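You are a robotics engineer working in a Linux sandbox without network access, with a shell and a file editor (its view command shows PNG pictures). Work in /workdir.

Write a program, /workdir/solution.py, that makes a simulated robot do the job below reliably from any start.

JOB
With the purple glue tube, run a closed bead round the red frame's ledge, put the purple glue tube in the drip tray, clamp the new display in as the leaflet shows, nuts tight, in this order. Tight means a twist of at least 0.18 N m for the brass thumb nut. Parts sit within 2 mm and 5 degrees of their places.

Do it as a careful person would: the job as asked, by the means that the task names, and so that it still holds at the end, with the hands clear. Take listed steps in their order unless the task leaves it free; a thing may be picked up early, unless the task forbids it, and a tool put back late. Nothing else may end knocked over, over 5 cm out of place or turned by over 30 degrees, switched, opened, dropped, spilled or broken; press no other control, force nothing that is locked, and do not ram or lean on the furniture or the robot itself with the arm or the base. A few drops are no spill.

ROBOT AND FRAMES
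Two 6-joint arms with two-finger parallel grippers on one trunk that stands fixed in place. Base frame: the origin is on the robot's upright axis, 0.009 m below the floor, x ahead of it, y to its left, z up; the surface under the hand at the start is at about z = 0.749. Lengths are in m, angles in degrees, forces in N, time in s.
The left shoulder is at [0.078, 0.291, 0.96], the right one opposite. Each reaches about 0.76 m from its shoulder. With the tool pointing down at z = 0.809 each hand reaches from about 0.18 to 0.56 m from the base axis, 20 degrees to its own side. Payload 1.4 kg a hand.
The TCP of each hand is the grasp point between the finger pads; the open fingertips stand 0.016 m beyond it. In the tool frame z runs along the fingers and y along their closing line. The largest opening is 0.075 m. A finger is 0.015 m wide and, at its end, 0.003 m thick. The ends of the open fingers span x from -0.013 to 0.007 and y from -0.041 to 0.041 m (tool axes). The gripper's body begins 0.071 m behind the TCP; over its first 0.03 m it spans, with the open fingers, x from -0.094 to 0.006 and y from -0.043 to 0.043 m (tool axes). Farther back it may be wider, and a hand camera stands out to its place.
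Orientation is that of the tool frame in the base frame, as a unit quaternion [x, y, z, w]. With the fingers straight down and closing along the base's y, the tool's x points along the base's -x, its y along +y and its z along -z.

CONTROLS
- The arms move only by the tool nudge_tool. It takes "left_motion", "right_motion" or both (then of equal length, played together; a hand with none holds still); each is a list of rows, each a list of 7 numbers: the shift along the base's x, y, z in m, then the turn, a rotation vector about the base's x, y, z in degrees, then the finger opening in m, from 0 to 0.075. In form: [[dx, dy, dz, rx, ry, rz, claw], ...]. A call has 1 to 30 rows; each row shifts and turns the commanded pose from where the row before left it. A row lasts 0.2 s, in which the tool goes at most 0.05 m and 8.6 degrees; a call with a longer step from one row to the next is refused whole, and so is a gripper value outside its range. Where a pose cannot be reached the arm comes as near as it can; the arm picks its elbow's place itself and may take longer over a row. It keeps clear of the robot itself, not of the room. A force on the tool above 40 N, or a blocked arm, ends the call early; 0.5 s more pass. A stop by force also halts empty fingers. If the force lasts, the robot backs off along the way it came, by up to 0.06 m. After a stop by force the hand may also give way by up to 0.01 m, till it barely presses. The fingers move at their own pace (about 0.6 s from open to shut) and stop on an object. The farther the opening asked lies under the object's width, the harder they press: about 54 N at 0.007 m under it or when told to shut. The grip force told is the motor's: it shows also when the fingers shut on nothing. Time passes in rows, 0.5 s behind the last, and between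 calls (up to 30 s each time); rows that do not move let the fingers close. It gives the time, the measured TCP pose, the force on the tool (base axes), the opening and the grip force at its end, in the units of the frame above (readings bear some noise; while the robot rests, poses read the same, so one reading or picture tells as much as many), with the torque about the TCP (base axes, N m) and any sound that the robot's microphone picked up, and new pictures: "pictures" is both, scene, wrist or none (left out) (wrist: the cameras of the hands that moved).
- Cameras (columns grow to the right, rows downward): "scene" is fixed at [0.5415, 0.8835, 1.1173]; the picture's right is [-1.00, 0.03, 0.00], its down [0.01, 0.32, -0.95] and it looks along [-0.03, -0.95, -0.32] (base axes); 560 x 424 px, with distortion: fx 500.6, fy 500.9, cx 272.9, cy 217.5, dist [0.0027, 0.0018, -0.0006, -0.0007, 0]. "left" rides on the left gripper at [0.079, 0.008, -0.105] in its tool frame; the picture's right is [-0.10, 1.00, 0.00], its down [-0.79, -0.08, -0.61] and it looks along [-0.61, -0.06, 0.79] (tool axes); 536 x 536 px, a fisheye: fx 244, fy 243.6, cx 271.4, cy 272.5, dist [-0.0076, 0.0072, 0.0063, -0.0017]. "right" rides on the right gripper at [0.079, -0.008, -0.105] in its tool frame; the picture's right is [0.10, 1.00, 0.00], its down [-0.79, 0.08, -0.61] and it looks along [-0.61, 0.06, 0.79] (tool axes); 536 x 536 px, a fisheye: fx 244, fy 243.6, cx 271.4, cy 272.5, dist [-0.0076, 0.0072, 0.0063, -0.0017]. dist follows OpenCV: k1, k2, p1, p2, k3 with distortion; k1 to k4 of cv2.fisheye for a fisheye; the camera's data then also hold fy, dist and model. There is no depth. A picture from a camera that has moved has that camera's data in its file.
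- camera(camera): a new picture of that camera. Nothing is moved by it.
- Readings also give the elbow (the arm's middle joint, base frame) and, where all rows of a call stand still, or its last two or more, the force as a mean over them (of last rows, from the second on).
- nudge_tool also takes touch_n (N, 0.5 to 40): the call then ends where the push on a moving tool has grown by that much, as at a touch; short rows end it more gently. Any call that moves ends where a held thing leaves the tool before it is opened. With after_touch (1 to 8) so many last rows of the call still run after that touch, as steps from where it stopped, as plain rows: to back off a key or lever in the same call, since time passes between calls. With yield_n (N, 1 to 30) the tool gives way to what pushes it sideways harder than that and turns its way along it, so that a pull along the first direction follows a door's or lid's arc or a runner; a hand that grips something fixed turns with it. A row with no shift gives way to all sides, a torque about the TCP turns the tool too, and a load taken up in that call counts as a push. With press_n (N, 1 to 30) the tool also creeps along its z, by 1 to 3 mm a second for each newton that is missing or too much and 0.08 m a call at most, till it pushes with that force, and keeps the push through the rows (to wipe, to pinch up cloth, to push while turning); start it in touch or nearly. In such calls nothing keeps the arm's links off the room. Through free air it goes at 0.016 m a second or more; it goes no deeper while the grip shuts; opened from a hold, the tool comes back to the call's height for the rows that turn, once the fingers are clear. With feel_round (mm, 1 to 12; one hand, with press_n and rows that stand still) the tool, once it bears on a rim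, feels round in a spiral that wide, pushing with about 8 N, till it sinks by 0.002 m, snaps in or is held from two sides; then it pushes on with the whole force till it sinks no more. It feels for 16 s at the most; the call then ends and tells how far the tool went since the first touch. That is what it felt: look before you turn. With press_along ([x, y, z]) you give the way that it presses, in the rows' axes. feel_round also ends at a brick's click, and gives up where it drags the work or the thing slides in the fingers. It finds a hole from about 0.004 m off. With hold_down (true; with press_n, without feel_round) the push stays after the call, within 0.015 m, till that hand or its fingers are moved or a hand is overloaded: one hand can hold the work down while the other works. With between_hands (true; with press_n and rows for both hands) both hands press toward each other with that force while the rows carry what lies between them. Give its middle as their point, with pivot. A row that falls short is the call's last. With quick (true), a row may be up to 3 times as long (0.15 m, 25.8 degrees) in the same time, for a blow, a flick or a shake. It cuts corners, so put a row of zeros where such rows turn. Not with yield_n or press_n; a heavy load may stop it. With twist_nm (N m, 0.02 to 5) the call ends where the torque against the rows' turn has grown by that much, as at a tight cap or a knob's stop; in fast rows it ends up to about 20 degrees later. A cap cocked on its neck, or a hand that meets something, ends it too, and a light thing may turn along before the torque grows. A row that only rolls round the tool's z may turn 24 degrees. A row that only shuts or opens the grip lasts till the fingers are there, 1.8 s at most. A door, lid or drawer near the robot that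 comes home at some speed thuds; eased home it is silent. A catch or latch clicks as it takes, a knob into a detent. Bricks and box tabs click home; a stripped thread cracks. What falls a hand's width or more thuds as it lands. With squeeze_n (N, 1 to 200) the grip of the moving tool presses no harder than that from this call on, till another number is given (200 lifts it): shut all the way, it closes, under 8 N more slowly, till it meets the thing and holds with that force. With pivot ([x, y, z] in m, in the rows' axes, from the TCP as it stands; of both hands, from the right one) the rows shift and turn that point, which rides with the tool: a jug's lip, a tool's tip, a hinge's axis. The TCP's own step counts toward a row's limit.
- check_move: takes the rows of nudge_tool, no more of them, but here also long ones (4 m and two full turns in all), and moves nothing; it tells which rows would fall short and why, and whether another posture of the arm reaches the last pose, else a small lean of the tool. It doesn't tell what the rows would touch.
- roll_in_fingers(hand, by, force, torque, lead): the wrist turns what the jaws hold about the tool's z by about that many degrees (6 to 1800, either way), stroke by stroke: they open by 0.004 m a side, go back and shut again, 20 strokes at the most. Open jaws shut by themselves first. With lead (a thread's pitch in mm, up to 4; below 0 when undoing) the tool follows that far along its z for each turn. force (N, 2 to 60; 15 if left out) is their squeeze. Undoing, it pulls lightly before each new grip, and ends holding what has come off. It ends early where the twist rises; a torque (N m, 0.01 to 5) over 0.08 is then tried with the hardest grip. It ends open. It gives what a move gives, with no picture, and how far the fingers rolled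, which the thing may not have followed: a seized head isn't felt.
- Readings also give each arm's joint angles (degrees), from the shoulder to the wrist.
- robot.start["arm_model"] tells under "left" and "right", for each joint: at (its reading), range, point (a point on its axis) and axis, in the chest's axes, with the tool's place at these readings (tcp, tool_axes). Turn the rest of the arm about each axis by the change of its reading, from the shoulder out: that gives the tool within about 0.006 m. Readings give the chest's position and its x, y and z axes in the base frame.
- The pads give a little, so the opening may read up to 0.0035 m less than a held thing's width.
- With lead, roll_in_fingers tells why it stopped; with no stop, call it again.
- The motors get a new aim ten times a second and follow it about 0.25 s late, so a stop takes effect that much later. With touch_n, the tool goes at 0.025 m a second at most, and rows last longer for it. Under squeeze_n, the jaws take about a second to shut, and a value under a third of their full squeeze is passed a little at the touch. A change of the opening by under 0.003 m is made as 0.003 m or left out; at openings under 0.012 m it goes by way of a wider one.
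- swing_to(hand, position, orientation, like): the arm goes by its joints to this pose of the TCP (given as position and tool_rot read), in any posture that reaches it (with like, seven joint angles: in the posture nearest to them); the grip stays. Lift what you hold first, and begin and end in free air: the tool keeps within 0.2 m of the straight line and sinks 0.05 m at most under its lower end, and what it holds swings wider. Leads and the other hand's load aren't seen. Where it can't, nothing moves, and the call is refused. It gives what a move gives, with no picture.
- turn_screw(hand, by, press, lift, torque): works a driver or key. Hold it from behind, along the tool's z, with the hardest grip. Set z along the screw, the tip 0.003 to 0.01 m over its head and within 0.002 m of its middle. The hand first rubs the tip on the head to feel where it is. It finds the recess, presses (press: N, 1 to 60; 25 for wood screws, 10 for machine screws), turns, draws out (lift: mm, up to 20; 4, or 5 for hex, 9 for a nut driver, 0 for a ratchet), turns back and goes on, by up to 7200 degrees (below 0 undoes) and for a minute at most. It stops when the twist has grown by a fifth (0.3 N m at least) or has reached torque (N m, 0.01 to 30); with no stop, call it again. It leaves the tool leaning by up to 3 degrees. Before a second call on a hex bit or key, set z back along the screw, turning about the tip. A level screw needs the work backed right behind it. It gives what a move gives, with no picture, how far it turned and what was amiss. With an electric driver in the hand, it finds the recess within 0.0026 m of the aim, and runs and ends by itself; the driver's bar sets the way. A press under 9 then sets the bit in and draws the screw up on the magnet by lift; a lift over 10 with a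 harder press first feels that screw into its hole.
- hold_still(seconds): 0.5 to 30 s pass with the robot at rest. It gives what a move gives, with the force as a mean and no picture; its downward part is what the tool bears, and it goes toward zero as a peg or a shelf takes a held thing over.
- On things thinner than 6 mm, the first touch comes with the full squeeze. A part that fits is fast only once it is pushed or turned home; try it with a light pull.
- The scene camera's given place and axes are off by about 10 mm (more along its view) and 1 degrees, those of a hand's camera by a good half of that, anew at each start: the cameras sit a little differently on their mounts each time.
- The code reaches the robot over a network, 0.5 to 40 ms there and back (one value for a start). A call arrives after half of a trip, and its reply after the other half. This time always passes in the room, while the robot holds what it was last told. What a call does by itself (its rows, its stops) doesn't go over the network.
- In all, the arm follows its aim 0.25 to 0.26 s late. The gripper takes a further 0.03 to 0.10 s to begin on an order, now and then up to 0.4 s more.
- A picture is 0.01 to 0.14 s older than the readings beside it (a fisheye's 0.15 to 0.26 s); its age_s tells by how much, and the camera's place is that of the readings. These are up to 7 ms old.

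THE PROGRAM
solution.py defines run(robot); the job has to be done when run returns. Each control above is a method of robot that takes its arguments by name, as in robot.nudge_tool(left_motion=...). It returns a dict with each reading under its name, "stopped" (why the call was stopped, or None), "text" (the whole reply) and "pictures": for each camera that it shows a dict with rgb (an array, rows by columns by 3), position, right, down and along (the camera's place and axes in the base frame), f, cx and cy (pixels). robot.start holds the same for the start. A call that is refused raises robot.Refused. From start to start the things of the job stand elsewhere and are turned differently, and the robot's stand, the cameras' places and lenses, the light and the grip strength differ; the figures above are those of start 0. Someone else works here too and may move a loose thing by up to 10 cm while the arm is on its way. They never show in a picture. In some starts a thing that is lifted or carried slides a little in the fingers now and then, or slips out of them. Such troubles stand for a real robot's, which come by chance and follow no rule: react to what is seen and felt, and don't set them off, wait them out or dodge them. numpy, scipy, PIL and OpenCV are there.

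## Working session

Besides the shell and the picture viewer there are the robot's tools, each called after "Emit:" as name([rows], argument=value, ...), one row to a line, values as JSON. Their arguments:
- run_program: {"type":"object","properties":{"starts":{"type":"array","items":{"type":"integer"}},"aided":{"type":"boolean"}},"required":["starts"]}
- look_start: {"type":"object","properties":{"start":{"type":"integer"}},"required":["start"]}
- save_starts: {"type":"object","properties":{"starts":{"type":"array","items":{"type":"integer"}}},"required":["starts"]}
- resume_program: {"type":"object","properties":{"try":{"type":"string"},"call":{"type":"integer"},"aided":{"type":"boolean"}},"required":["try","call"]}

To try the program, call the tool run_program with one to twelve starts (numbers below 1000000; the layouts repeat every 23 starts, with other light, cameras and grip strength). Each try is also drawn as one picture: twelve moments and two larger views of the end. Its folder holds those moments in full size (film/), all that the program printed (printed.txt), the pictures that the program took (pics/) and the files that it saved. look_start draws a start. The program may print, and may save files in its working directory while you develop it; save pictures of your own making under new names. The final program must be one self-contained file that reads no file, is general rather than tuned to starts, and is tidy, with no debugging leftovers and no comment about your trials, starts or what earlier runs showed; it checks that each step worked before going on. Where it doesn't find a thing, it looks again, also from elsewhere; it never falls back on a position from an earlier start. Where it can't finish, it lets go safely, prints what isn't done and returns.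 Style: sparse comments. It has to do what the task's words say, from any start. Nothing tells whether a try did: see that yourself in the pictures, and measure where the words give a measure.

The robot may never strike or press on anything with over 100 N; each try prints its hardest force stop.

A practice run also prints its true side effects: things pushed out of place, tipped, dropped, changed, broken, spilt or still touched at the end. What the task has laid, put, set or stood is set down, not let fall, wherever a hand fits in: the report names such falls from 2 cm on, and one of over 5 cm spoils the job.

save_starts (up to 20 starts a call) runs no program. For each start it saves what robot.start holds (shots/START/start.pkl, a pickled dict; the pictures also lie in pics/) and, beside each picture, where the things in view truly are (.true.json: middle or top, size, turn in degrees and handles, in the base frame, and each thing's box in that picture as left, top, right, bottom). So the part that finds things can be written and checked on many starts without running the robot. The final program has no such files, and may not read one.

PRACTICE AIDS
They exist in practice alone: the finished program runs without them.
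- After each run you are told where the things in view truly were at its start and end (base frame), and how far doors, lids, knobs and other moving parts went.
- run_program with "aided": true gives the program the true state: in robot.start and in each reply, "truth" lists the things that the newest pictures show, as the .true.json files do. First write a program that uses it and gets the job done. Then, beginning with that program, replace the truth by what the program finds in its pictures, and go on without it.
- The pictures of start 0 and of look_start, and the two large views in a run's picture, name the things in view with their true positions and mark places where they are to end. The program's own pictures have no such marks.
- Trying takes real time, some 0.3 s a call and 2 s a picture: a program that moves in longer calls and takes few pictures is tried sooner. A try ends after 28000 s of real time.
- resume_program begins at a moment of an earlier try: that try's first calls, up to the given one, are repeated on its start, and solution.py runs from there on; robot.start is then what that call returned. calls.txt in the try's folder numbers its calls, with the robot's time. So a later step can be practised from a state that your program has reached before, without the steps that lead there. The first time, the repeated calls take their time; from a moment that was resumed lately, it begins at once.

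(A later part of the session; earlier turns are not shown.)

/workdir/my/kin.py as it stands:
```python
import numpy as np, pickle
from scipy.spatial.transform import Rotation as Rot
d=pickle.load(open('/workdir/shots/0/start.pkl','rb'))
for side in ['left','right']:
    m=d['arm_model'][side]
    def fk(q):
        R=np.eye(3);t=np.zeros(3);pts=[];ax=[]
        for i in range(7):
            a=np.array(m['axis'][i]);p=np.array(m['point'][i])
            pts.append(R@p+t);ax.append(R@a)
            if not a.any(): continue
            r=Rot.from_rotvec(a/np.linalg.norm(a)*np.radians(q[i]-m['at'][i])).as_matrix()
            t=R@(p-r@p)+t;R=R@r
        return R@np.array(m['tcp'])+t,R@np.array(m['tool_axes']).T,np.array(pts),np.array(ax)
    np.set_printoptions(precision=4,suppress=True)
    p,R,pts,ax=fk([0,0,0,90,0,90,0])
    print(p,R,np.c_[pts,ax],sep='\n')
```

View /workdir/my/m0.png

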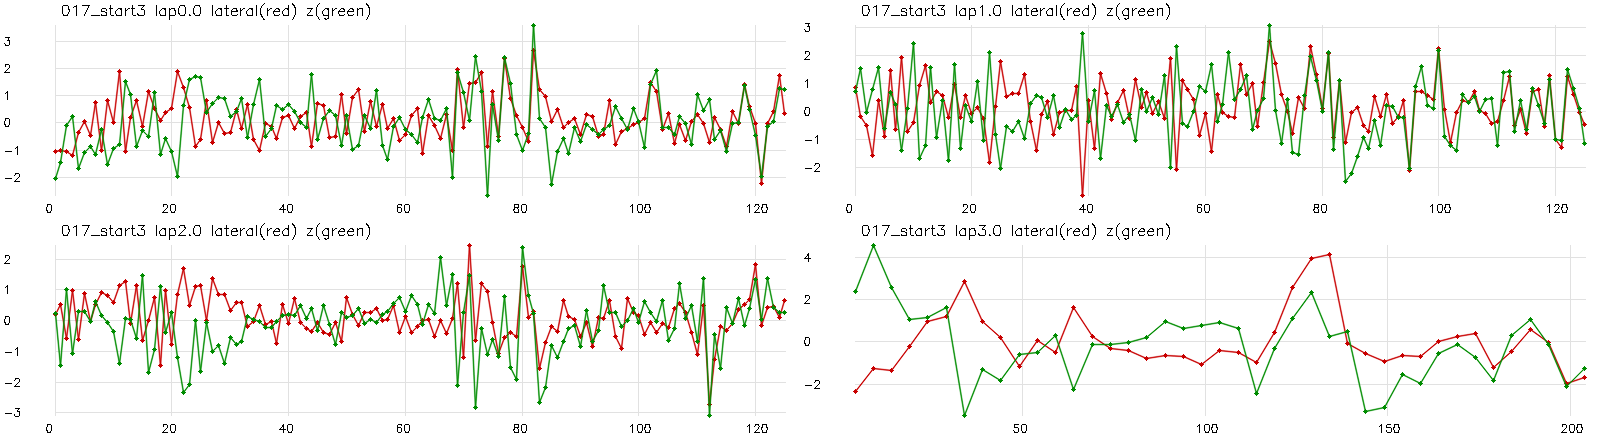

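```bash
cd /workdir && ls && wc -l src/*.py my/*.py && cat src/kin.py src/cam.py
```

```text
my
pics
runs
shots
solution.py
src
start0
  156 src/arm.py
   52 src/cam.py
  138 src/fit.py
   61 src/grip.py
   98 src/kin.py
   22 src/press.py
   24 src/tube.py
  106 my/com.py
   37 my/e1.py
   10 my/e10.py
   19 my/e11.py
   20 my/e2.py
   36 my/e3.py
   17 my/e4.py
   17 my/e5.py
   13 my/e6.py
   17 my/e7.py
    7 my/e8.py
   16 my/e9.py
   21 my/ebase.py
   17 my/kin.py
   20 my/lay.py
   11 my/mont.py
   27 my/plot.py
   16 my/pm.py
   24 my/t1.py
   28 my/t10.py
   24 my/t11.py
   30 my/t12.py
   14 my/t13.py
    9 my/t14.py
   20 my/t15.py
   36 my/t16.py
   24 my/t17.py
   19 my/t18.py
    8 my/t19.py
   23 my/t2.py
   10 my/t20.py
   11 my/t21.py
   16 my/t22.py
    9 my/t23.py
    8 my/t24.py
   17 my/t3.py
   11 my/t4.py
    9 my/t5.py
   15 my/t6.py
   10 my/t7.py
   69 my/t8.py
   25 my/t9.py
    7 my/top.py
   63 my/xbase.py
 1517 total
import math

import cv2
import numpy as np
from scipy import ndimage
from scipy.optimize import least_squares
from scipy.spatial.transform import Rotation

rad, deg, norm = np.radians, np.degrees, np.linalg.norm
X, Y, Z = np.eye(3)


# ---------------------------------------------------------------- geometry

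def rot(vector):
    return cv2.Rodrigues(np.asarray(vector, float))[0]


def rotvec(matrix):
    return Rotation.from_matrix(matrix[:3, :3]).as_rotvec()


def pose(position=(0, 0, 0), axes=None):
    T = np.eye(4)
    T[:3, 3] = position
    if axes is not None:
        T[:3, :3] = axes
    return T


def inv(T):
    return pose(-T[:3, :3].T @ T[:3, 3], T[:3, :3].T)


def apply(T, points):
    return np.asarray(points, float) @ T[:3, :3].T + T[:3, 3]


def unit(v):
    v = np.asarray(v, float)
    return v / norm(v, axis=-1, keepdims=True)


def wrap(angle, period=2 * np.pi):
    return (angle + period / 2) % period - period / 2


# -------------------------------------------------------------- kinematics

class Chain:
    """Closed-form kinematics of one arm: yaw, three pitches, wrist yaw, roll."""

    SHOULDER, UPPER, FORE, FORE_UP, WRIST, HAND, CRANK = 0.02, 0.264, 0.245, 0.06, 0.074, 0.1662, 0.044
    TOOL = np.array([[0.0, 0, 1], [0, 1, 0], [-1, 0, 0]])
    LOW = rad([-140, -80, -86, -86, -86, -116])
    HIGH = rad([140, 112, 80, 86, 86, 116])

    def __init__(self, side, start):
        self.side = side
        self.sign = np.array([-1, 1, 1, 1, 1, -1] if side == "left" else [1, 1, 1, 1, -1, 1])
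        points = start["arm_model"][side]["point"]
        self.foot = np.array([*points[0][:2], points[1][2]]) + start["chest position"]

    def joints(self, reply):
        told = np.delete(reply[self.side + "_joint angles"], 2) - [0, 0, 90, 0, 90, 0]
        return rad(told) * self.sign

    def links(self, q):
        R = rot(Z * q[0])
        shoulder = self.foot + R[:, 0] * self.SHOULDER
        R = R @ rot(Y * q[1])
        elbow = shoulder + R[:, 2] * self.UPPER
        R = R @ rot(Y * q[2])
        wrist = elbow + R @ [self.FORE, 0, self.FORE_UP]
        R = R @ rot(Y * q[3])
        knuckle = wrist + R[:, 0] * self.WRIST
        R = R @ rot(Z * q[4]) @ rot(X * q[5])
        return [shoulder, elbow, wrist, knuckle], pose(knuckle + R @ [self.HAND, 0, -self.CRANK], R @ self.TOOL)

    def forward(self, q):
        return self.links(q)[1]

    def inverse(self, T):
        w = T[:3, 3] - self.HAND * T[:3, 2] - self.CRANK * T[:3, 0] - self.foot
        yaw = math.atan2(w[1], w[0])
        M = rot(-Z * yaw) @ T[:3, :3] @ self.TOOL.T
        pitch = math.atan2(-M[2, 0], M[0, 0])
        r = math.hypot(w[0], w[1]) - self.SHOULDER - self.WRIST * math.cos(pitch)
        h = w[2] + self.WRIST * math.sin(pitch)
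        fore = math.hypot(self.FORE, self.FORE_UP)
        c = (r * r + h * h - self.UPPER ** 2 - fore ** 2) / (2 * self.UPPER * fore)
        if abs(c) > 1:
            return None
        bend = math.acos(c)
        lift = math.atan2(r, h) - math.atan2(fore * math.sin(bend), self.UPPER + fore * c)
        elbow = bend - math.atan2(self.FORE, self.FORE_UP)
        return np.array([yaw, lift, elbow, pitch - lift - elbow,
                         math.asin(np.clip(M[1, 0], -1, 1)), math.atan2(-M[1, 2], M[1, 1])])


# ----------------------------------------------------------------- cameras

class View:
    """One picture with its lens and the camera's pose as the robot reads it."""

    def __init__(self, picture):
        self.rgb = np.asarray(picture["rgb"], np.float32)
        axes = np.array([picture["right"], picture["down"], picture["along"]], float).T
        self.read = pose(picture["position"], rot(rotvec(axes)))
        self.focal = np.array([picture["f"], picture.get("fy", picture["f"])])
        self.centre = np.array([picture["cx"], picture["cy"]])
        self.dist = np.asarray(picture.get("dist", np.zeros(5)), float)
        self.fisheye = picture.get("model") == "fisheye"
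        h, w = self.rgb.shape[:2]
        self.usable = np.zeros((h, w), np.uint8)
        self.usable[2:-2, 2:-2] = 1
        if self.fisheye:
            rows, cols = np.mgrid[:h, :w]
            self.usable[np.hypot(cols - self.centre[0], rows - self.centre[1]) > w / 2 - 3] = 0

    def _bend(self, t):
        k = self.dist
        if self.fisheye:
            return 1 + t ** 2 * (k[0] + t ** 2 * (k[1] + t ** 2 * (k[2] + t ** 2 * k[3])))
        return 1 + t ** 2 * (k[0] + t ** 2 * k[1])

    def project(self, p):
        p = np.asarray(p, float)
        r = np.hypot(p[..., 0], p[..., 1]) + 1e-12
        t = np.minimum(np.arctan2(r, p[..., 2]), 1.4)
        if not self.fisheye:
            t = np.tan(t)
        return p[..., :2] * (t * self._bend(t) / r)[..., None] * self.focal + self.centre

    def ray(self, pixels):
        m = (np.asarray(pixels, float) - self.centre) / self.focal
        t = r = norm(m, axis=-1, keepdims=True) + 1e-12
        for _ in range(4):
            t = r / self._bend(t)
        if not self.fisheye:
            t = np.arctan(t)
        return np.concatenate([m / r * np.sin(t), np.cos(t)], -1)

    def sample(self, image, pixels, how=cv2.INTER_LINEAR):
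        uv = np.asarray(pixels, np.float32)
        flat = uv.reshape(-1, uv.shape[-2], 2)
        return cv2.remap(image, flat, None, how).reshape(uv.shape[:-1] + image.shape[2:])

    def sees(self, pixels):
        return self.sample(self.usable, pixels, cv2.INTER_NEAREST) > 0
```

```bash
cd /workdir && cat src/fit.py src/grip.py src/arm.py
```

```text
# ------------------------------------------------------------ edge fitting

LIGHT = np.array([0.33, 0.34, 0.33])
GREEN = np.array([-0.6, 1.0, -0.4])
RED = np.array([1.0, -0.6, -0.4])
WARM = np.array([1.0, 0.0, -1.0])
STEP, RIDGE, EITHER = range(3)
EDGE = np.dtype([("at", float, 3), ("along", float, 3), ("out", float, 3),
                 ("tint", float, 3), ("kind", int), ("drop", float)])


def strand(points, out, tint, kind=STEP, drop=0.0, spacing=0.002):
    """Edge samples along a polyline; tint is the colour that grows toward out.

    Where the wall under the edge faces the camera, the outline lies lower by drop."""
    points = np.asarray(points, float)
    legs = np.diff(points, axis=0)
    marks = np.r_[0, np.cumsum(norm(legs, axis=1))]
    count = max(1, round(marks[-1] / spacing))
    stations = (np.arange(count) + 0.5) * marks[-1] / count
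    leg = np.searchsorted(marks, stations) - 1
    edges = np.zeros(count, EDGE)
    edges["along"] = unit(legs[leg])
    edges["at"] = points[leg] + edges["along"] * (stations - marks[leg])[:, None]
    edges["out"] = np.cross(edges["along"], Z) if out is None else out
    edges["tint"], edges["kind"], edges["drop"] = tint, kind, drop
    return edges


def loop(points, tint, **style):
    return strand([*points, points[0]], None, tint, **style)


def rounded(half_x, half_y, z=0.0, radius=0.0, centre=(0, 0)):
    points = []
    for k, (sx, sy) in enumerate([(1, 1), (-1, 1), (-1, -1), (1, -1)]):
        for a in (k + np.linspace(0, 1, 5 if radius else 1)) * np.pi / 2:
            points.append([centre[0] + sx * (half_x - radius) + radius * math.cos(a),
                           centre[1] + sy * (half_y - radius) + radius * math.sin(a), z])
    return np.array(points)


def circle(radius, z=0.0, centre=(0, 0), count=32):
    a = np.arange(count) * 2 * np.pi / count
    return np.c_[centre[0] + radius * np.cos(a), centre[1] + radius * np.sin(a), np.full(count, z)]


def outline(solid, eye, tint, **style):
    """Edge samples along the silhouette of a convex solid, seen from eye."""
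    ahead = unit(solid.mean(0) - eye)
    right = unit(np.cross(ahead, [0.01, 0.02, 1]))
    rays = solid - eye
    flat = np.c_[rays @ right, rays @ np.cross(ahead, right)] / (rays @ ahead)[:, None]
    hull = solid[cv2.convexHull(flat.astype(np.float32), returnPoints=False).ravel()]
    edges = loop(hull, tint, **style)
    edges["out"] = unit(np.cross(edges["along"], edges["at"] - eye))
    return edges


def toward(edges, eye, least=0.25):
    return edges[(unit((eye - edges["at"]) * [1, 1, 0]) * edges["out"]).sum(1) > least]


class Match:
    """Where the edges of a model at pose T (in the camera's frame) show in a picture."""

    def __init__(self, view, T, edges, reach, least=1.2):
        eye = inv(T)[:3, 3]
        if callable(edges):
            edges = edges(eye)
        facing = ((eye - edges["at"]) * edges["out"]).sum(1) > 0
        points = edges["at"] - np.outer(edges["drop"] * facing, Z)
        uv = view.project(apply(T, points))
        along = unit(view.project(apply(T, points + 1e-4 * edges["along"])) - uv + 1e-12)
        normal = along[:, ::-1] * [1, -1]
        outward = view.project(apply(T, points + 1e-4 * edges["out"])) - uv
        normal *= np.where((normal * outward).sum(1) < 0, -1, 1)[:, None]
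        offsets = np.arange(-reach - 3, reach + 3.1, 0.5)
        scan = uv[:, None] + normal[:, None] * offsets[:, None]
        colour = sum(view.sample(view.rgb, scan + k * along[:, None]) for k in (-1.2, 0, 1.2)) / 3
        profile = (colour * edges["tint"][:, None]).sum(2)
        slope = 2 * ndimage.gaussian_filter1d(profile, 1.6, order=1, mode="nearest")
        crest = -4 * ndimage.gaussian_filter1d(profile - profile.mean(1, keepdims=True), 2.4, order=2, mode="nearest")
        response = np.choose(edges["kind"][:, None], [slope, crest, abs(slope)])
        before, middle, after = response[:, :-2], response[:, 1:-1], response[:, 2:]
        peak = (middle >= before) & (middle > after) & (middle > least) & (abs(offsets[1:-1]) <= reach)
        peak &= view.sees(scan[:, 1:-1])
        score = np.where(peak, np.sqrt(abs(middle)) * np.exp(-0.5 * (offsets[1:-1] / reach) ** 2), 0)
        pick = np.arange(len(edges)), score.argmax(1)
        shift = 0.25 * (before[pick] - after[pick]) / np.minimum(before[pick] - 2 * middle[pick] + after[pick], -1e-6)
        self.view = view
        self.visible = view.sees(uv)
        self.found = self.visible & (score[pick] > 0)
        self.points, self.normal = points[self.found], normal[self.found]
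        self.pixels = (uv + normal * (offsets[1:-1][pick[1]] + shift)[:, None])[self.found]
        self.weight = np.minimum(1, middle[pick][self.found] / (3 * least))

    def errors(self, T):
        return ((self.view.project(apply(T, self.points)) - self.pixels) * self.normal).sum(1)


class Fit:
    """Pose of a model fitted to edges in one or more (view, camera pose) pairs.

    spread holds the prior's sigmas: three shifts (mm) and three turns (degrees) in the model's axes."""

    NOISE = 0.8

    def __init__(self, sights, edges, guess, spread, reaches=(6, 3, 2), prior=None):
        prior = guess if prior is None else prior
        scale = np.r_[np.array(spread[:3]) * 1e-3, rad(spread[3:])]
        offset = inv(prior) @ guess
        x = np.r_[offset[:3, 3], rotvec(offset)] / scale
        eyes = [inv(camera) for _, camera in sights]

        def placed(x):
            return prior @ pose(x[:3] * scale[:3], rot(x[3:] * scale[3:]))

        def errors(x):
            T = placed(x)
            return np.concatenate([m.errors(eye @ T) for m, eye in zip(self.matches, eyes)])

        for reach in reaches:
            self.matches = [Match(view, eye @ placed(x), edges, reach) for (view, _), eye in zip(sights, eyes)]
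            trust = np.concatenate([m.weight for m in self.matches]) / self.NOISE ** 2
            for width in (1.0, 0.5, 0.3, 0.2):
                e = errors(x)
                J = np.stack([(errors(x + 1e-3 * d) - e) / 1e-3 for d in np.eye(6)], 1)
                w = trust / (1 + (e / (width * reach + 0.2)) ** 2) ** 2
                H = J.T @ (J * w[:, None]) + np.eye(6)
                x = x - np.linalg.solve(H, J.T @ (w * e) + x)
        e = errors(x)
        self.pose = placed(x)
        self.sigma = np.sqrt(np.diag(np.linalg.inv(H))) * scale
        self.count = int((abs(e) < 0.9).sum())
        self.support = self.count / max(1, sum(m.visible.sum() for m in self.matches))


# ------------------------------------------------------------- the gripper

MM = 1e-3
OPEN = 0.075
FINGER_BACK = np.array([[6.2, 1.3, 16], [6.2, 2.9, 13.05], [6.25, 7.5, -12.5], [6.4, 10.7, -20.55], [6.45, 22.35, -48.3]]) * MM
FINGER_PAD = np.array([[-5.35, 0.1, 14.4], [-17.5, 0.05, 0.2], [-35.3, 1.3, -19.2]]) * MM
PLAIN_ROOT = np.array([[6.25, 25.25, -54.6], [6.3, 25.2, -62.7], [-24.2, 24.55, -63.1]]) * MM
RACK_ROOT = np.array([[5.8, 23.75, -52.7], [5.4, 24.15, -70.6], [-25.4, 26.2, -69.3]]) * MM
RACK = np.array([[7.1, -10, -64.9], [7.1, -27, -64.9]]) * MM
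MOTOR = np.array([[-35.55, 27.3, -100], [-35.55, 27.3, -125]]) * MM


def gripper_edges(side, opening):
    rack = 1 if side == "left" else -1
    parts = [strand((RACK + Y * opening / 2) * [1, rack, 1], Z, LIGHT)]
    for s in (1, -1):
        root = RACK_ROOT if s == rack else PLAIN_ROOT
        for line, out in ((FINGER_BACK, Y), (root, Y), (FINGER_PAD, -Y)):
            parts.append(strand((line + Y * opening / 2) * [1, s, 1], s * out, LIGHT))
        parts.append(strand(MOTOR * [1, s, 1], s * Y, LIGHT))
    return np.concatenate(parts)


def box(xs, ys, zs):
    return np.array([[x, y, z] for x in xs for y in ys for z in zs], float)


def gripper_solids(opening):
    solids = [box((-0.085, 0.004), (-0.042, 0.042), (-0.072, -0.088)),
              box((-0.07, -0.012), (-0.04, 0.04), (-0.085, -0.098)),
              np.r_[circle(0.03, -0.09, (-0.044, 0), 8), circle(0.03, -0.22, (-0.044, 0), 8)]]
    tip = np.r_[FINGER_BACK[:3], FINGER_PAD[:2], [[0.006, 0, 0.016], [0.006, 0, -0.013]]]
    root = np.r_[FINGER_BACK[2:], FINGER_PAD[1:], box((-0.085, 0.006), (0.003, 0.025), (-0.055, -0.07))]
    for s in (1, -1):
        solids += [(part + Y * opening / 2) * [1, s, 1] for part in (tip, root)]
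    return solids + [box((0, 0.007), (-0.04, 0.04), (-0.065, -0.075))]


def hide(view, T, solids, margin=2):
    """Rule out the pixels that convex solids at pose T (in the camera's frame) cover."""
    for solid in solids:
        points = apply(T, ((solid[:, None] + solid) / 2).reshape(-1, 3))
        points = points[points[:, 2] > 0]
        if len(points) > 2:
            hull = cv2.convexHull(np.round(view.project(points)).astype(np.int32))
            cv2.fillConvexPoly(view.usable, hull, 0)
            cv2.polylines(view.usable, [hull], True, 0, 2 * margin)


def find_mount(view, side, tool, opening):
    """The hand camera's true pose in the tool frame, from the outline of the fingers."""
    told = inv(tool) @ view.read
    edges = gripper_edges(side, opening)
    edges["at"] -= told[:3, 3]
    sight = [(view, pose(axes=told[:3, :3]))]
    shifts = [np.zeros(3), *(0.008 * np.eye(3)), *(-0.008 * np.eye(3))]
    best = max((Fit(sight, edges, pose(shift), (5, 5, 6, 0.4, 0.4, 0.4), (16, 8, 4, 2), np.eye(4)) for shift in shifts),
               key=lambda fit: fit.count)
    return pose(told[:3, 3]) @ inv(best.pose) @ sight[0][1], best.support


# ----------------------------------------------------------------- one arm

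DOWN = np.diag([-1.0, 1, -1])


def facing(azimuth, tilt=0.0, lean=0.0):
    """Tool axes: fingers down, tipped outward by tilt and sideways by lean, seen along azimuth."""
    return rot(Z * azimuth) @ rot(X * lean) @ rot(-Y * tilt) @ DOWN


def moved(T, shift):
    return pose(T[:3, 3] + shift, T[:3, :3])


def gap(A, B, point=(0, 0, 0)):
    """Shift of a point that rides along, and turn, that lead from pose A to pose B."""
    return np.r_[apply(B, point) - apply(A, point), rotvec(B @ inv(A))]


def between(A, B, share):
    step = gap(A, B) * share
    return pose(A[:3, 3] + step[:3], rot(step[3:]) @ A[:3, :3])


class Arm:
    """Commands one soft arm in joint space and keeps track of where its tool truly is."""

    BAND = rad([0.4, 1.35, 1.0, 0.9, 0.7, 0.5])
    REST = rad([0.2, 0.7, 0.5, 0.5, 0.35, 0.3])
    YIELD = np.array([0.3, 0.65, 0.58, 0.4, 0.38, 0.36])

    def __init__(self, robot, side):
        start = robot.start
        self.robot, self.side = robot, side
        self.chain = Chain(side, start)
        self.offset = np.zeros(6)
        self.local = np.zeros(6)
        self.q = self.chain.joints(start)
        self.slack = np.zeros(6)
        self.log = []
        self.note(start)
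        self.aim = self.read
        self.claw = OPEN
        self.stick = rad([[0.2, 0.8, 0.5, 0.2, 0.5, 0.3], [0.2, 1.75, 1.15, 0.2, 0.5, 0.3]])
        self.mount, _ = find_mount(View(start["pictures"][side]), side, self.read, self.opening)

    def note(self, reply):
        self.reply = reply
        self.opening = reply[self.side + "_opening"]
        self.read = pose(reply[self.side + "_position"], Rotation.from_quat(reply[self.side + "_tool_rot"]).as_matrix())
        q = self.chain.joints(reply)
        weight = np.repeat([7.0, 0.9], 3)
        J = self.jacobian(q) * weight[:, None]
        self.q = q + np.linalg.solve(J.T @ J + np.eye(6), J.T @ (weight * gap(self.chain.forward(q), self.read)))

    def jacobian(self, q, point=(0, 0, 0)):
        T = self.chain.forward(q)
        return np.stack([gap(T, self.chain.forward(q + 1e-5 * d), point) / 1e-5 for d in np.eye(6)], 1)

    def place(self, q):
        return self.chain.forward(q + self.offset + self.local)

    @property
    def tool(self):
        return self.place(self.q)

    def solve(self, T, margin=0.0):
        q = self.chain.inverse(T)
        if q is None:
            return None
        q = q - self.offset - self.local
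        return q if (q > Chain.LOW + margin).all() and (q < Chain.HIGH - margin).all() else None

    def send(self, path, **options):
        for first in range(0, len(path), 30):
            rows = []
            for q in path[first:first + 30]:
                T = self.chain.forward(q)
                step = gap(self.aim, T)
                rows.append([*step[:3].tolist(), *deg(step[3:]).tolist(), float(self.claw)])
                self.aim = T
            self.note(self.robot.nudge_tool(**{self.side + "_motion": rows}, **options))
            self.log.append((np.array(path[first:first + 30]), self.claw, self.reply))
            if self.reply["stopped"]:
                print("STOP", self.reply["stopped"])
                return False
        return True

    def aimed(self):
        return self.chain.inverse(self.aim)

    def steps(self, a, b, speed=1.0):
        poses = [self.chain.forward(a + (b - a) * t) for t in np.linspace(0, 1, 9)]
        gaps = np.array([gap(A, B) for A, B in zip(poses, poses[1:])])
        count = math.ceil(8 * max(norm(gaps[:, :3], axis=1).max() / 0.04, norm(gaps[:, 3:], axis=1).max() / rad(8)) / speed + 1e-6)
        return [a + (b - a) * (k + 1) / count for k in range(count)]

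    def go(self, *goals, speed=1.0, rest=2, **options):
        path = [self.aimed()]
        for q in goals:
            path += self.steps(path[-1], q, speed)
        return self.send(path[1:] + path[-1:] * rest, **options)

    def glide(self, T, speed=0.03, rest=2, **options):
        """A straight move, with each joint led by its friction band."""
        A = self.tool
        step = gap(A, T)
        count = max(2, math.ceil(max(norm(step[:3]) / (0.2 * speed), norm(step[3:]) / rad(5))))
        path = [self.solve(between(A, T, k / count)) for k in range(count + 1)]
        rows = [b + 0.8 * self.BAND * np.tanh((b - a) * count / (0.5 * self.BAND)) for a, b in zip(path, path[1:])]
        return self.send(rows + rows[-1:] * rest, **options)

    def grip(self, opening, rows=4, **options):
        self.claw = opening
        return self.send([self.aimed()] * rows, **options)

    def pulse(self, change, **options):
        way = np.sign(change)
        side = (way < 0).astype(int), np.arange(6)
        rest = self.q + way * self.REST
        kick = way * np.minimum(self.stick[side] + abs(change) / self.YIELD, rad(4))
        before = self.q
        self.send([rest, rest + kick, rest, rest], **options)
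        short = (change - (self.q - before)) * way
        self.stick[side] += np.clip(0.4 * short / self.YIELD, -rad(0.2), rad(0.2))

    def settle(self, T, point=(0, 0, 0), within=0.0005, turn=rad(0.7), tries=12):
        weight = np.repeat([1 / within, 1 / turn], 3)
        for k in range(tries):
            error = gap(self.tool, T, point) * weight
            if norm(error[:3]) < 1 and norm(error[3:]) < 1:
                return k
            J = self.jacobian(self.q, point) * weight[:, None]
            scatter = rad([0.06, 0.13, 0.16, 0.08, 0.08, 0.08])
            best = None
            for mask in range(1, 64):
                used = (mask >> np.arange(6)) & 1 > 0
                change = np.zeros(6)
                change[used] = np.linalg.lstsq(J[:, used], error, rcond=None)[0]
                cost = norm(error - J @ change) ** 2 + 0.3 * norm(J * scatter * used) ** 2
                if best is None or cost < best[0]:
                    best = cost, change
            self.pulse(best[1] * min(1, rad(0.9) / abs(best[1]).max()))
        return tries

    def look(self):
        reply = self.robot.camera(camera=self.side)
        self.shot = reply
        if self.side + "_position" in reply:
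            self.note(reply)
        view = View(reply["pictures"][self.side])
        hide(view, inv(self.mount), gripper_solids(self.opening))
        self.log.append(("look", self.q, self.aim, self.tool, self.opening, reply))
        return view
```

```bash
cd /workdir && cat src/press.py src/tube.py my/xbase.py my/mk.sh my/e11.py
```

```text
# --------------------------------------------------------------- the press

LEDGE_Z = 0.0059
TABLE_Z = -0.0115
STUDS = np.array([[x, y, 0.0355] for x, y in ((0.05, 0.066), (-0.05, -0.066), (0.05, -0.066), (-0.05, 0.066))])


def patch(xs, ys):
    return box(xs, ys, [LEDGE_Z / MM])[[3, 1, 0, 2]] * MM


BASE_EDGES = np.concatenate([
    loop(rounded(0.0653, 0.1109), np.array([-0.5, 0.65, -0.5]), drop=0.0009, spacing=0.0035),
    strand(np.array([[8.7, 87.3, 0], [0, 97.55, 0], [-8.7, 87.3, 0]]) * MM, None, -RED, spacing=0.0026)])
FRAME_EDGES = np.concatenate([
    loop(rounded(0.0349, 0.0775, 0.0068, 0.0079), RED, kind=RIDGE, spacing=0.0035),
    loop(patch((-28.7, 28.65), (-56.55, -9.1)), LIGHT, spacing=0.0026),
    strand(patch((14.07, 27.41), (-69.86, -57.05))[[1, 2, 3, 0]], None, LIGHT, spacing=0.003),
    strand(patch((-28.36, -10.53), (3.58, 31.31))[[2, 3, 0, 1]], None, LIGHT, spacing=0.0026)])
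PRESS_EDGES = np.concatenate([BASE_EDGES, FRAME_EDGES])


# ---------------------------------------------------------------- the tube

def ovals(*rows):
    return np.concatenate([circle(1, z) * [a, b, 1] for z, a, b in rows]) * MM


TUBE_RING = (47.6, 14.3, 13.2)
TUBE_NOZZLE = ovals((5.3, 1.4, 1.4), (14.3, 2.85, 2.85))
TUBE_SHOULDER = ovals((22.35, 10.95, 10.95), (24.05, 13.0, 12.85), TUBE_RING)
TUBE_WAIST = ovals(TUBE_RING, (78, 17.6, 10.9))
TUBE_TAIL = ovals((78, 17.6, 10.9), (117, 21, 6), (153, 23, 1))
TUBE_SOLIDS = [ovals((0, 1, 1), (22, 4, 4)), TUBE_SHOULDER, TUBE_WAIST, TUBE_TAIL]


def tube_edges(eye):
    nozzle = outline(TUBE_NOZZLE, eye, LIGHT, spacing=0.001)
    shoulder = outline(TUBE_SHOULDER, eye, LIGHT, spacing=0.0015)
    waist = outline(TUBE_WAIST, eye, GREEN)
    beside = abs(shoulder["at"] @ unit(np.cross(Z, eye))) > 0.0045
    return np.concatenate([nozzle[nozzle["at"][:, 2] < 0.0125], shoulder[beside & (shoulder["at"][:, 2] < 0.045)],
                           waist[abs(waist["at"][:, 2] - 0.063) < 0.013],
                           toward(loop(ovals(TUBE_RING), LIGHT, kind=RIDGE, spacing=0.0015), eye, 0.4)])

import pickle
np.set_printoptions(precision=2,suppress=True,linewidth=170)
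class Rig:
    def __init__(s,robot):
        s.robot=robot
        s.arms={k:Arm(robot,k) for k in('left','right')}
        s.L,s.R=s.arms['left'],s.arms['right']
        s.truth=robot.start['truth']
        s.tr={t['name']:t for t in s.truth}
        f=s.tr['red frame']
        s.press=pose(np.array(f['centre'])-[0,0,.004],rot(Z*rad(f['yaw']+180)))
        s.seen={'left':[],'right':[]}
        s.edges=PRESS_EDGES
    def dump(s,name='log.pkl'):
        r=s.robot
        d={k:{n:v for n,v in a.__dict__.items() if n not in('robot','chain')} for k,a in s.arms.items()}
        pickle.dump((r.start,d,{n:v for n,v in s.__dict__.items() if n not in('robot','arms','L','R')}),open(name,'wb'))
    @classmethod
    def load(cls,robot,name):
        st,d,rest=pickle.load(open(name,'rb'))
        s=cls.__new__(cls);s.__dict__.update(rest);s.robot=robot;s.arms={}
        for k in d:
            a=Arm.__new__(Arm);a.__dict__.update(d[k]);a.robot=robot;a.chain=Chain(k,st);a.log=[];s.arms[k]=a
        s.L,s.R=s.arms['left'],s.arms['right']
        return s
    def park(s,a):
        k=1 if a.side=='left' else -1
        a.go(a.solve(pose((0.25,0.38*k,0.98),facing(rad(20*k),rad(5)))),rest=0)
    def sight(s,a,wide=False,solids=None,v=None):
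        v=v or a.look();C=a.tool@a.mount
        if solids: hide(v,inv(a.mount),solids)
        if wide: f=max((Fit([(v,C)],s.edges,s.press@pose(d),(20,20,20,5,5,5),(16,8,4,2),s.press) for d in [(0,0,0),(0,.015,0),(0,-.015,0),(.012,0,0),(-.012,0,0)]),key=lambda f:f.count)
        else: f=Fit([(v,C)],s.edges,s.press,(5,5,5,1.5,1.5,1.5),(6,3,2))
        T=s.press@inv(f.pose)@a.tool
        g=gap(a.tool,T)
        print('sight',a.side,f.count,round(f.support,2),g[:3]*1000,deg(g[3:]))
        if f.support<.5: return v
        s.seen[a.side].append((a.q,T))
        def res(x): return np.r_[np.ravel([gap(a.chain.forward(q+x),T)/np.repeat([.001,rad(.25)],3) for q,T in s.seen[a.side]]),x/rad(2)]
        a.offset=least_squares(res,a.offset).x
        a.local=np.zeros(6)
        J=a.jacobian(a.q+a.offset)/np.repeat([.0002,rad(.15)],3)[:,None]
        a.local=np.linalg.solve(J.T@J+np.eye(6)/rad(.5)**2,J.T@(gap(a.tool,T)/np.repeat([.0002,rad(.15)],3)))
        return v
    def azimuth(s,a,p):
        d=np.asarray(p)[:2]-a.chain.foot[:2];return math.atan2(d[1],d[0])
    def show(s,a,*names):
        for t in a.shot.get('truth',[]):
            if any(n in t['name'] for n in names): print('   TRUE',t['name'],apply(inv(s.press),t.get('centre',t.get('top')))*1000,round(wrap(t['yaw']-deg(rotvec(s.press)[2]),360)),t.get('tilt'),{k:v for k,v in t.items() if k not in('name','centre','yaw','tilt','size','box','foot_top_z')})
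    def tubeview(s,both=True,wide=False):
        a,b=s.L,s.R;S=[]
        for c in (a,b)[:1+both]:
            v=c.look();u=v.usable.copy();M=inv(c.tool)@a.tool
            s.sight(c,solids=[apply(M@s.G,x) for x in TUBE_SOLIDS],v=v);v.usable=u
            S.append((v,c.tool@c.mount))
        f=Fit(S,tube_edges,a.tool@s.G,(6,6,6,4,4,2) if wide else (2,2,2,2,2,1) if both else (.4,.4,.2,.3,.3,.3),(14,8,4,2) if wide else (5,3,2))
        G=inv(a.tool)@f.pose;print('tube',round(f.support,2),(inv(s.G)@G)[:3,3]*1000,G[:3,3]*1000);s.G=G
    def where(s): return apply(inv(s.press)@s.L.tool,s.G[:3,3])*1000-[0,0,5.9]
def run(robot):
    g=Rig.load(robot,f'/workdir/runs/{FROM}') if FROM else Rig(robot)
    try: main(g,g.L,g.R,robot)
    finally: g.dump()
#!/bin/bash
cd /workdir; cat src/kin.py src/cam.py src/fit.py src/grip.py src/arm.py src/press.py src/tube.py my/xbase.py my/$1.py > solution.py
FROM=None
def main(g,a,b,robot):
    g.park(b);g.tags=[]
    G=inv(pose((0,0,.095),facing(0,rad(55))));tip=G[:3,3];az=g.azimuth(a,g.press[:3,3])
    for lap,(yaw,ds,rows,per) in enumerate([(0,.0033,2,1),(0,.0033,2,1),(45,.0033,2,1),(0,.002,1,5)]):
        S=loop(rounded(.0322,.0741,LEDGE_Z+.02,.005),LIGHT,spacing=ds)
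        Ts=[g.press@pose(p,rot(-Y*p[0]*3.2)@rot(Z*(az+rad(yaw))))@inv(G) for p in S['at']];Q=[a.solve(T) for T in Ts]
        if lap==0: lag=rad([[.4,.8,.55,.8,.75,.45],[-.4,-1,-1.2,-.8,-.75,-.45]])
        a.go(Q[-1]);a.settle(Ts[-1],tip)
        J=np.arange(6)
        for k in range(0,len(Q)-per+1,per):
            path=[];q=a.q
            for i in range(k,k+per):
                ch=Q[i]-q;side=(ch<0).astype(int);mid=lag.mean(0);w=np.clip(abs(ch)/rad(.12),0,1)
                path.append(Q[i]+mid+(lag[side,J]-mid)*w);q=Q[i]
            q0=a.q;a.send(path+path[-1:]*(rows-1))
            lag[side,J]+=.2*(Q[i]-a.q)*(w>.99)
            e=g.press[:3,:3].T@gap(Ts[i],a.tool,tip)[:3]*1000
            g.tags.append((lap,i,e@S['along'][i],e@S['out'][i],e[2],*deg(Q[i]-a.q),*deg(lag).ravel(),*deg(Q[i]-q0)))
```

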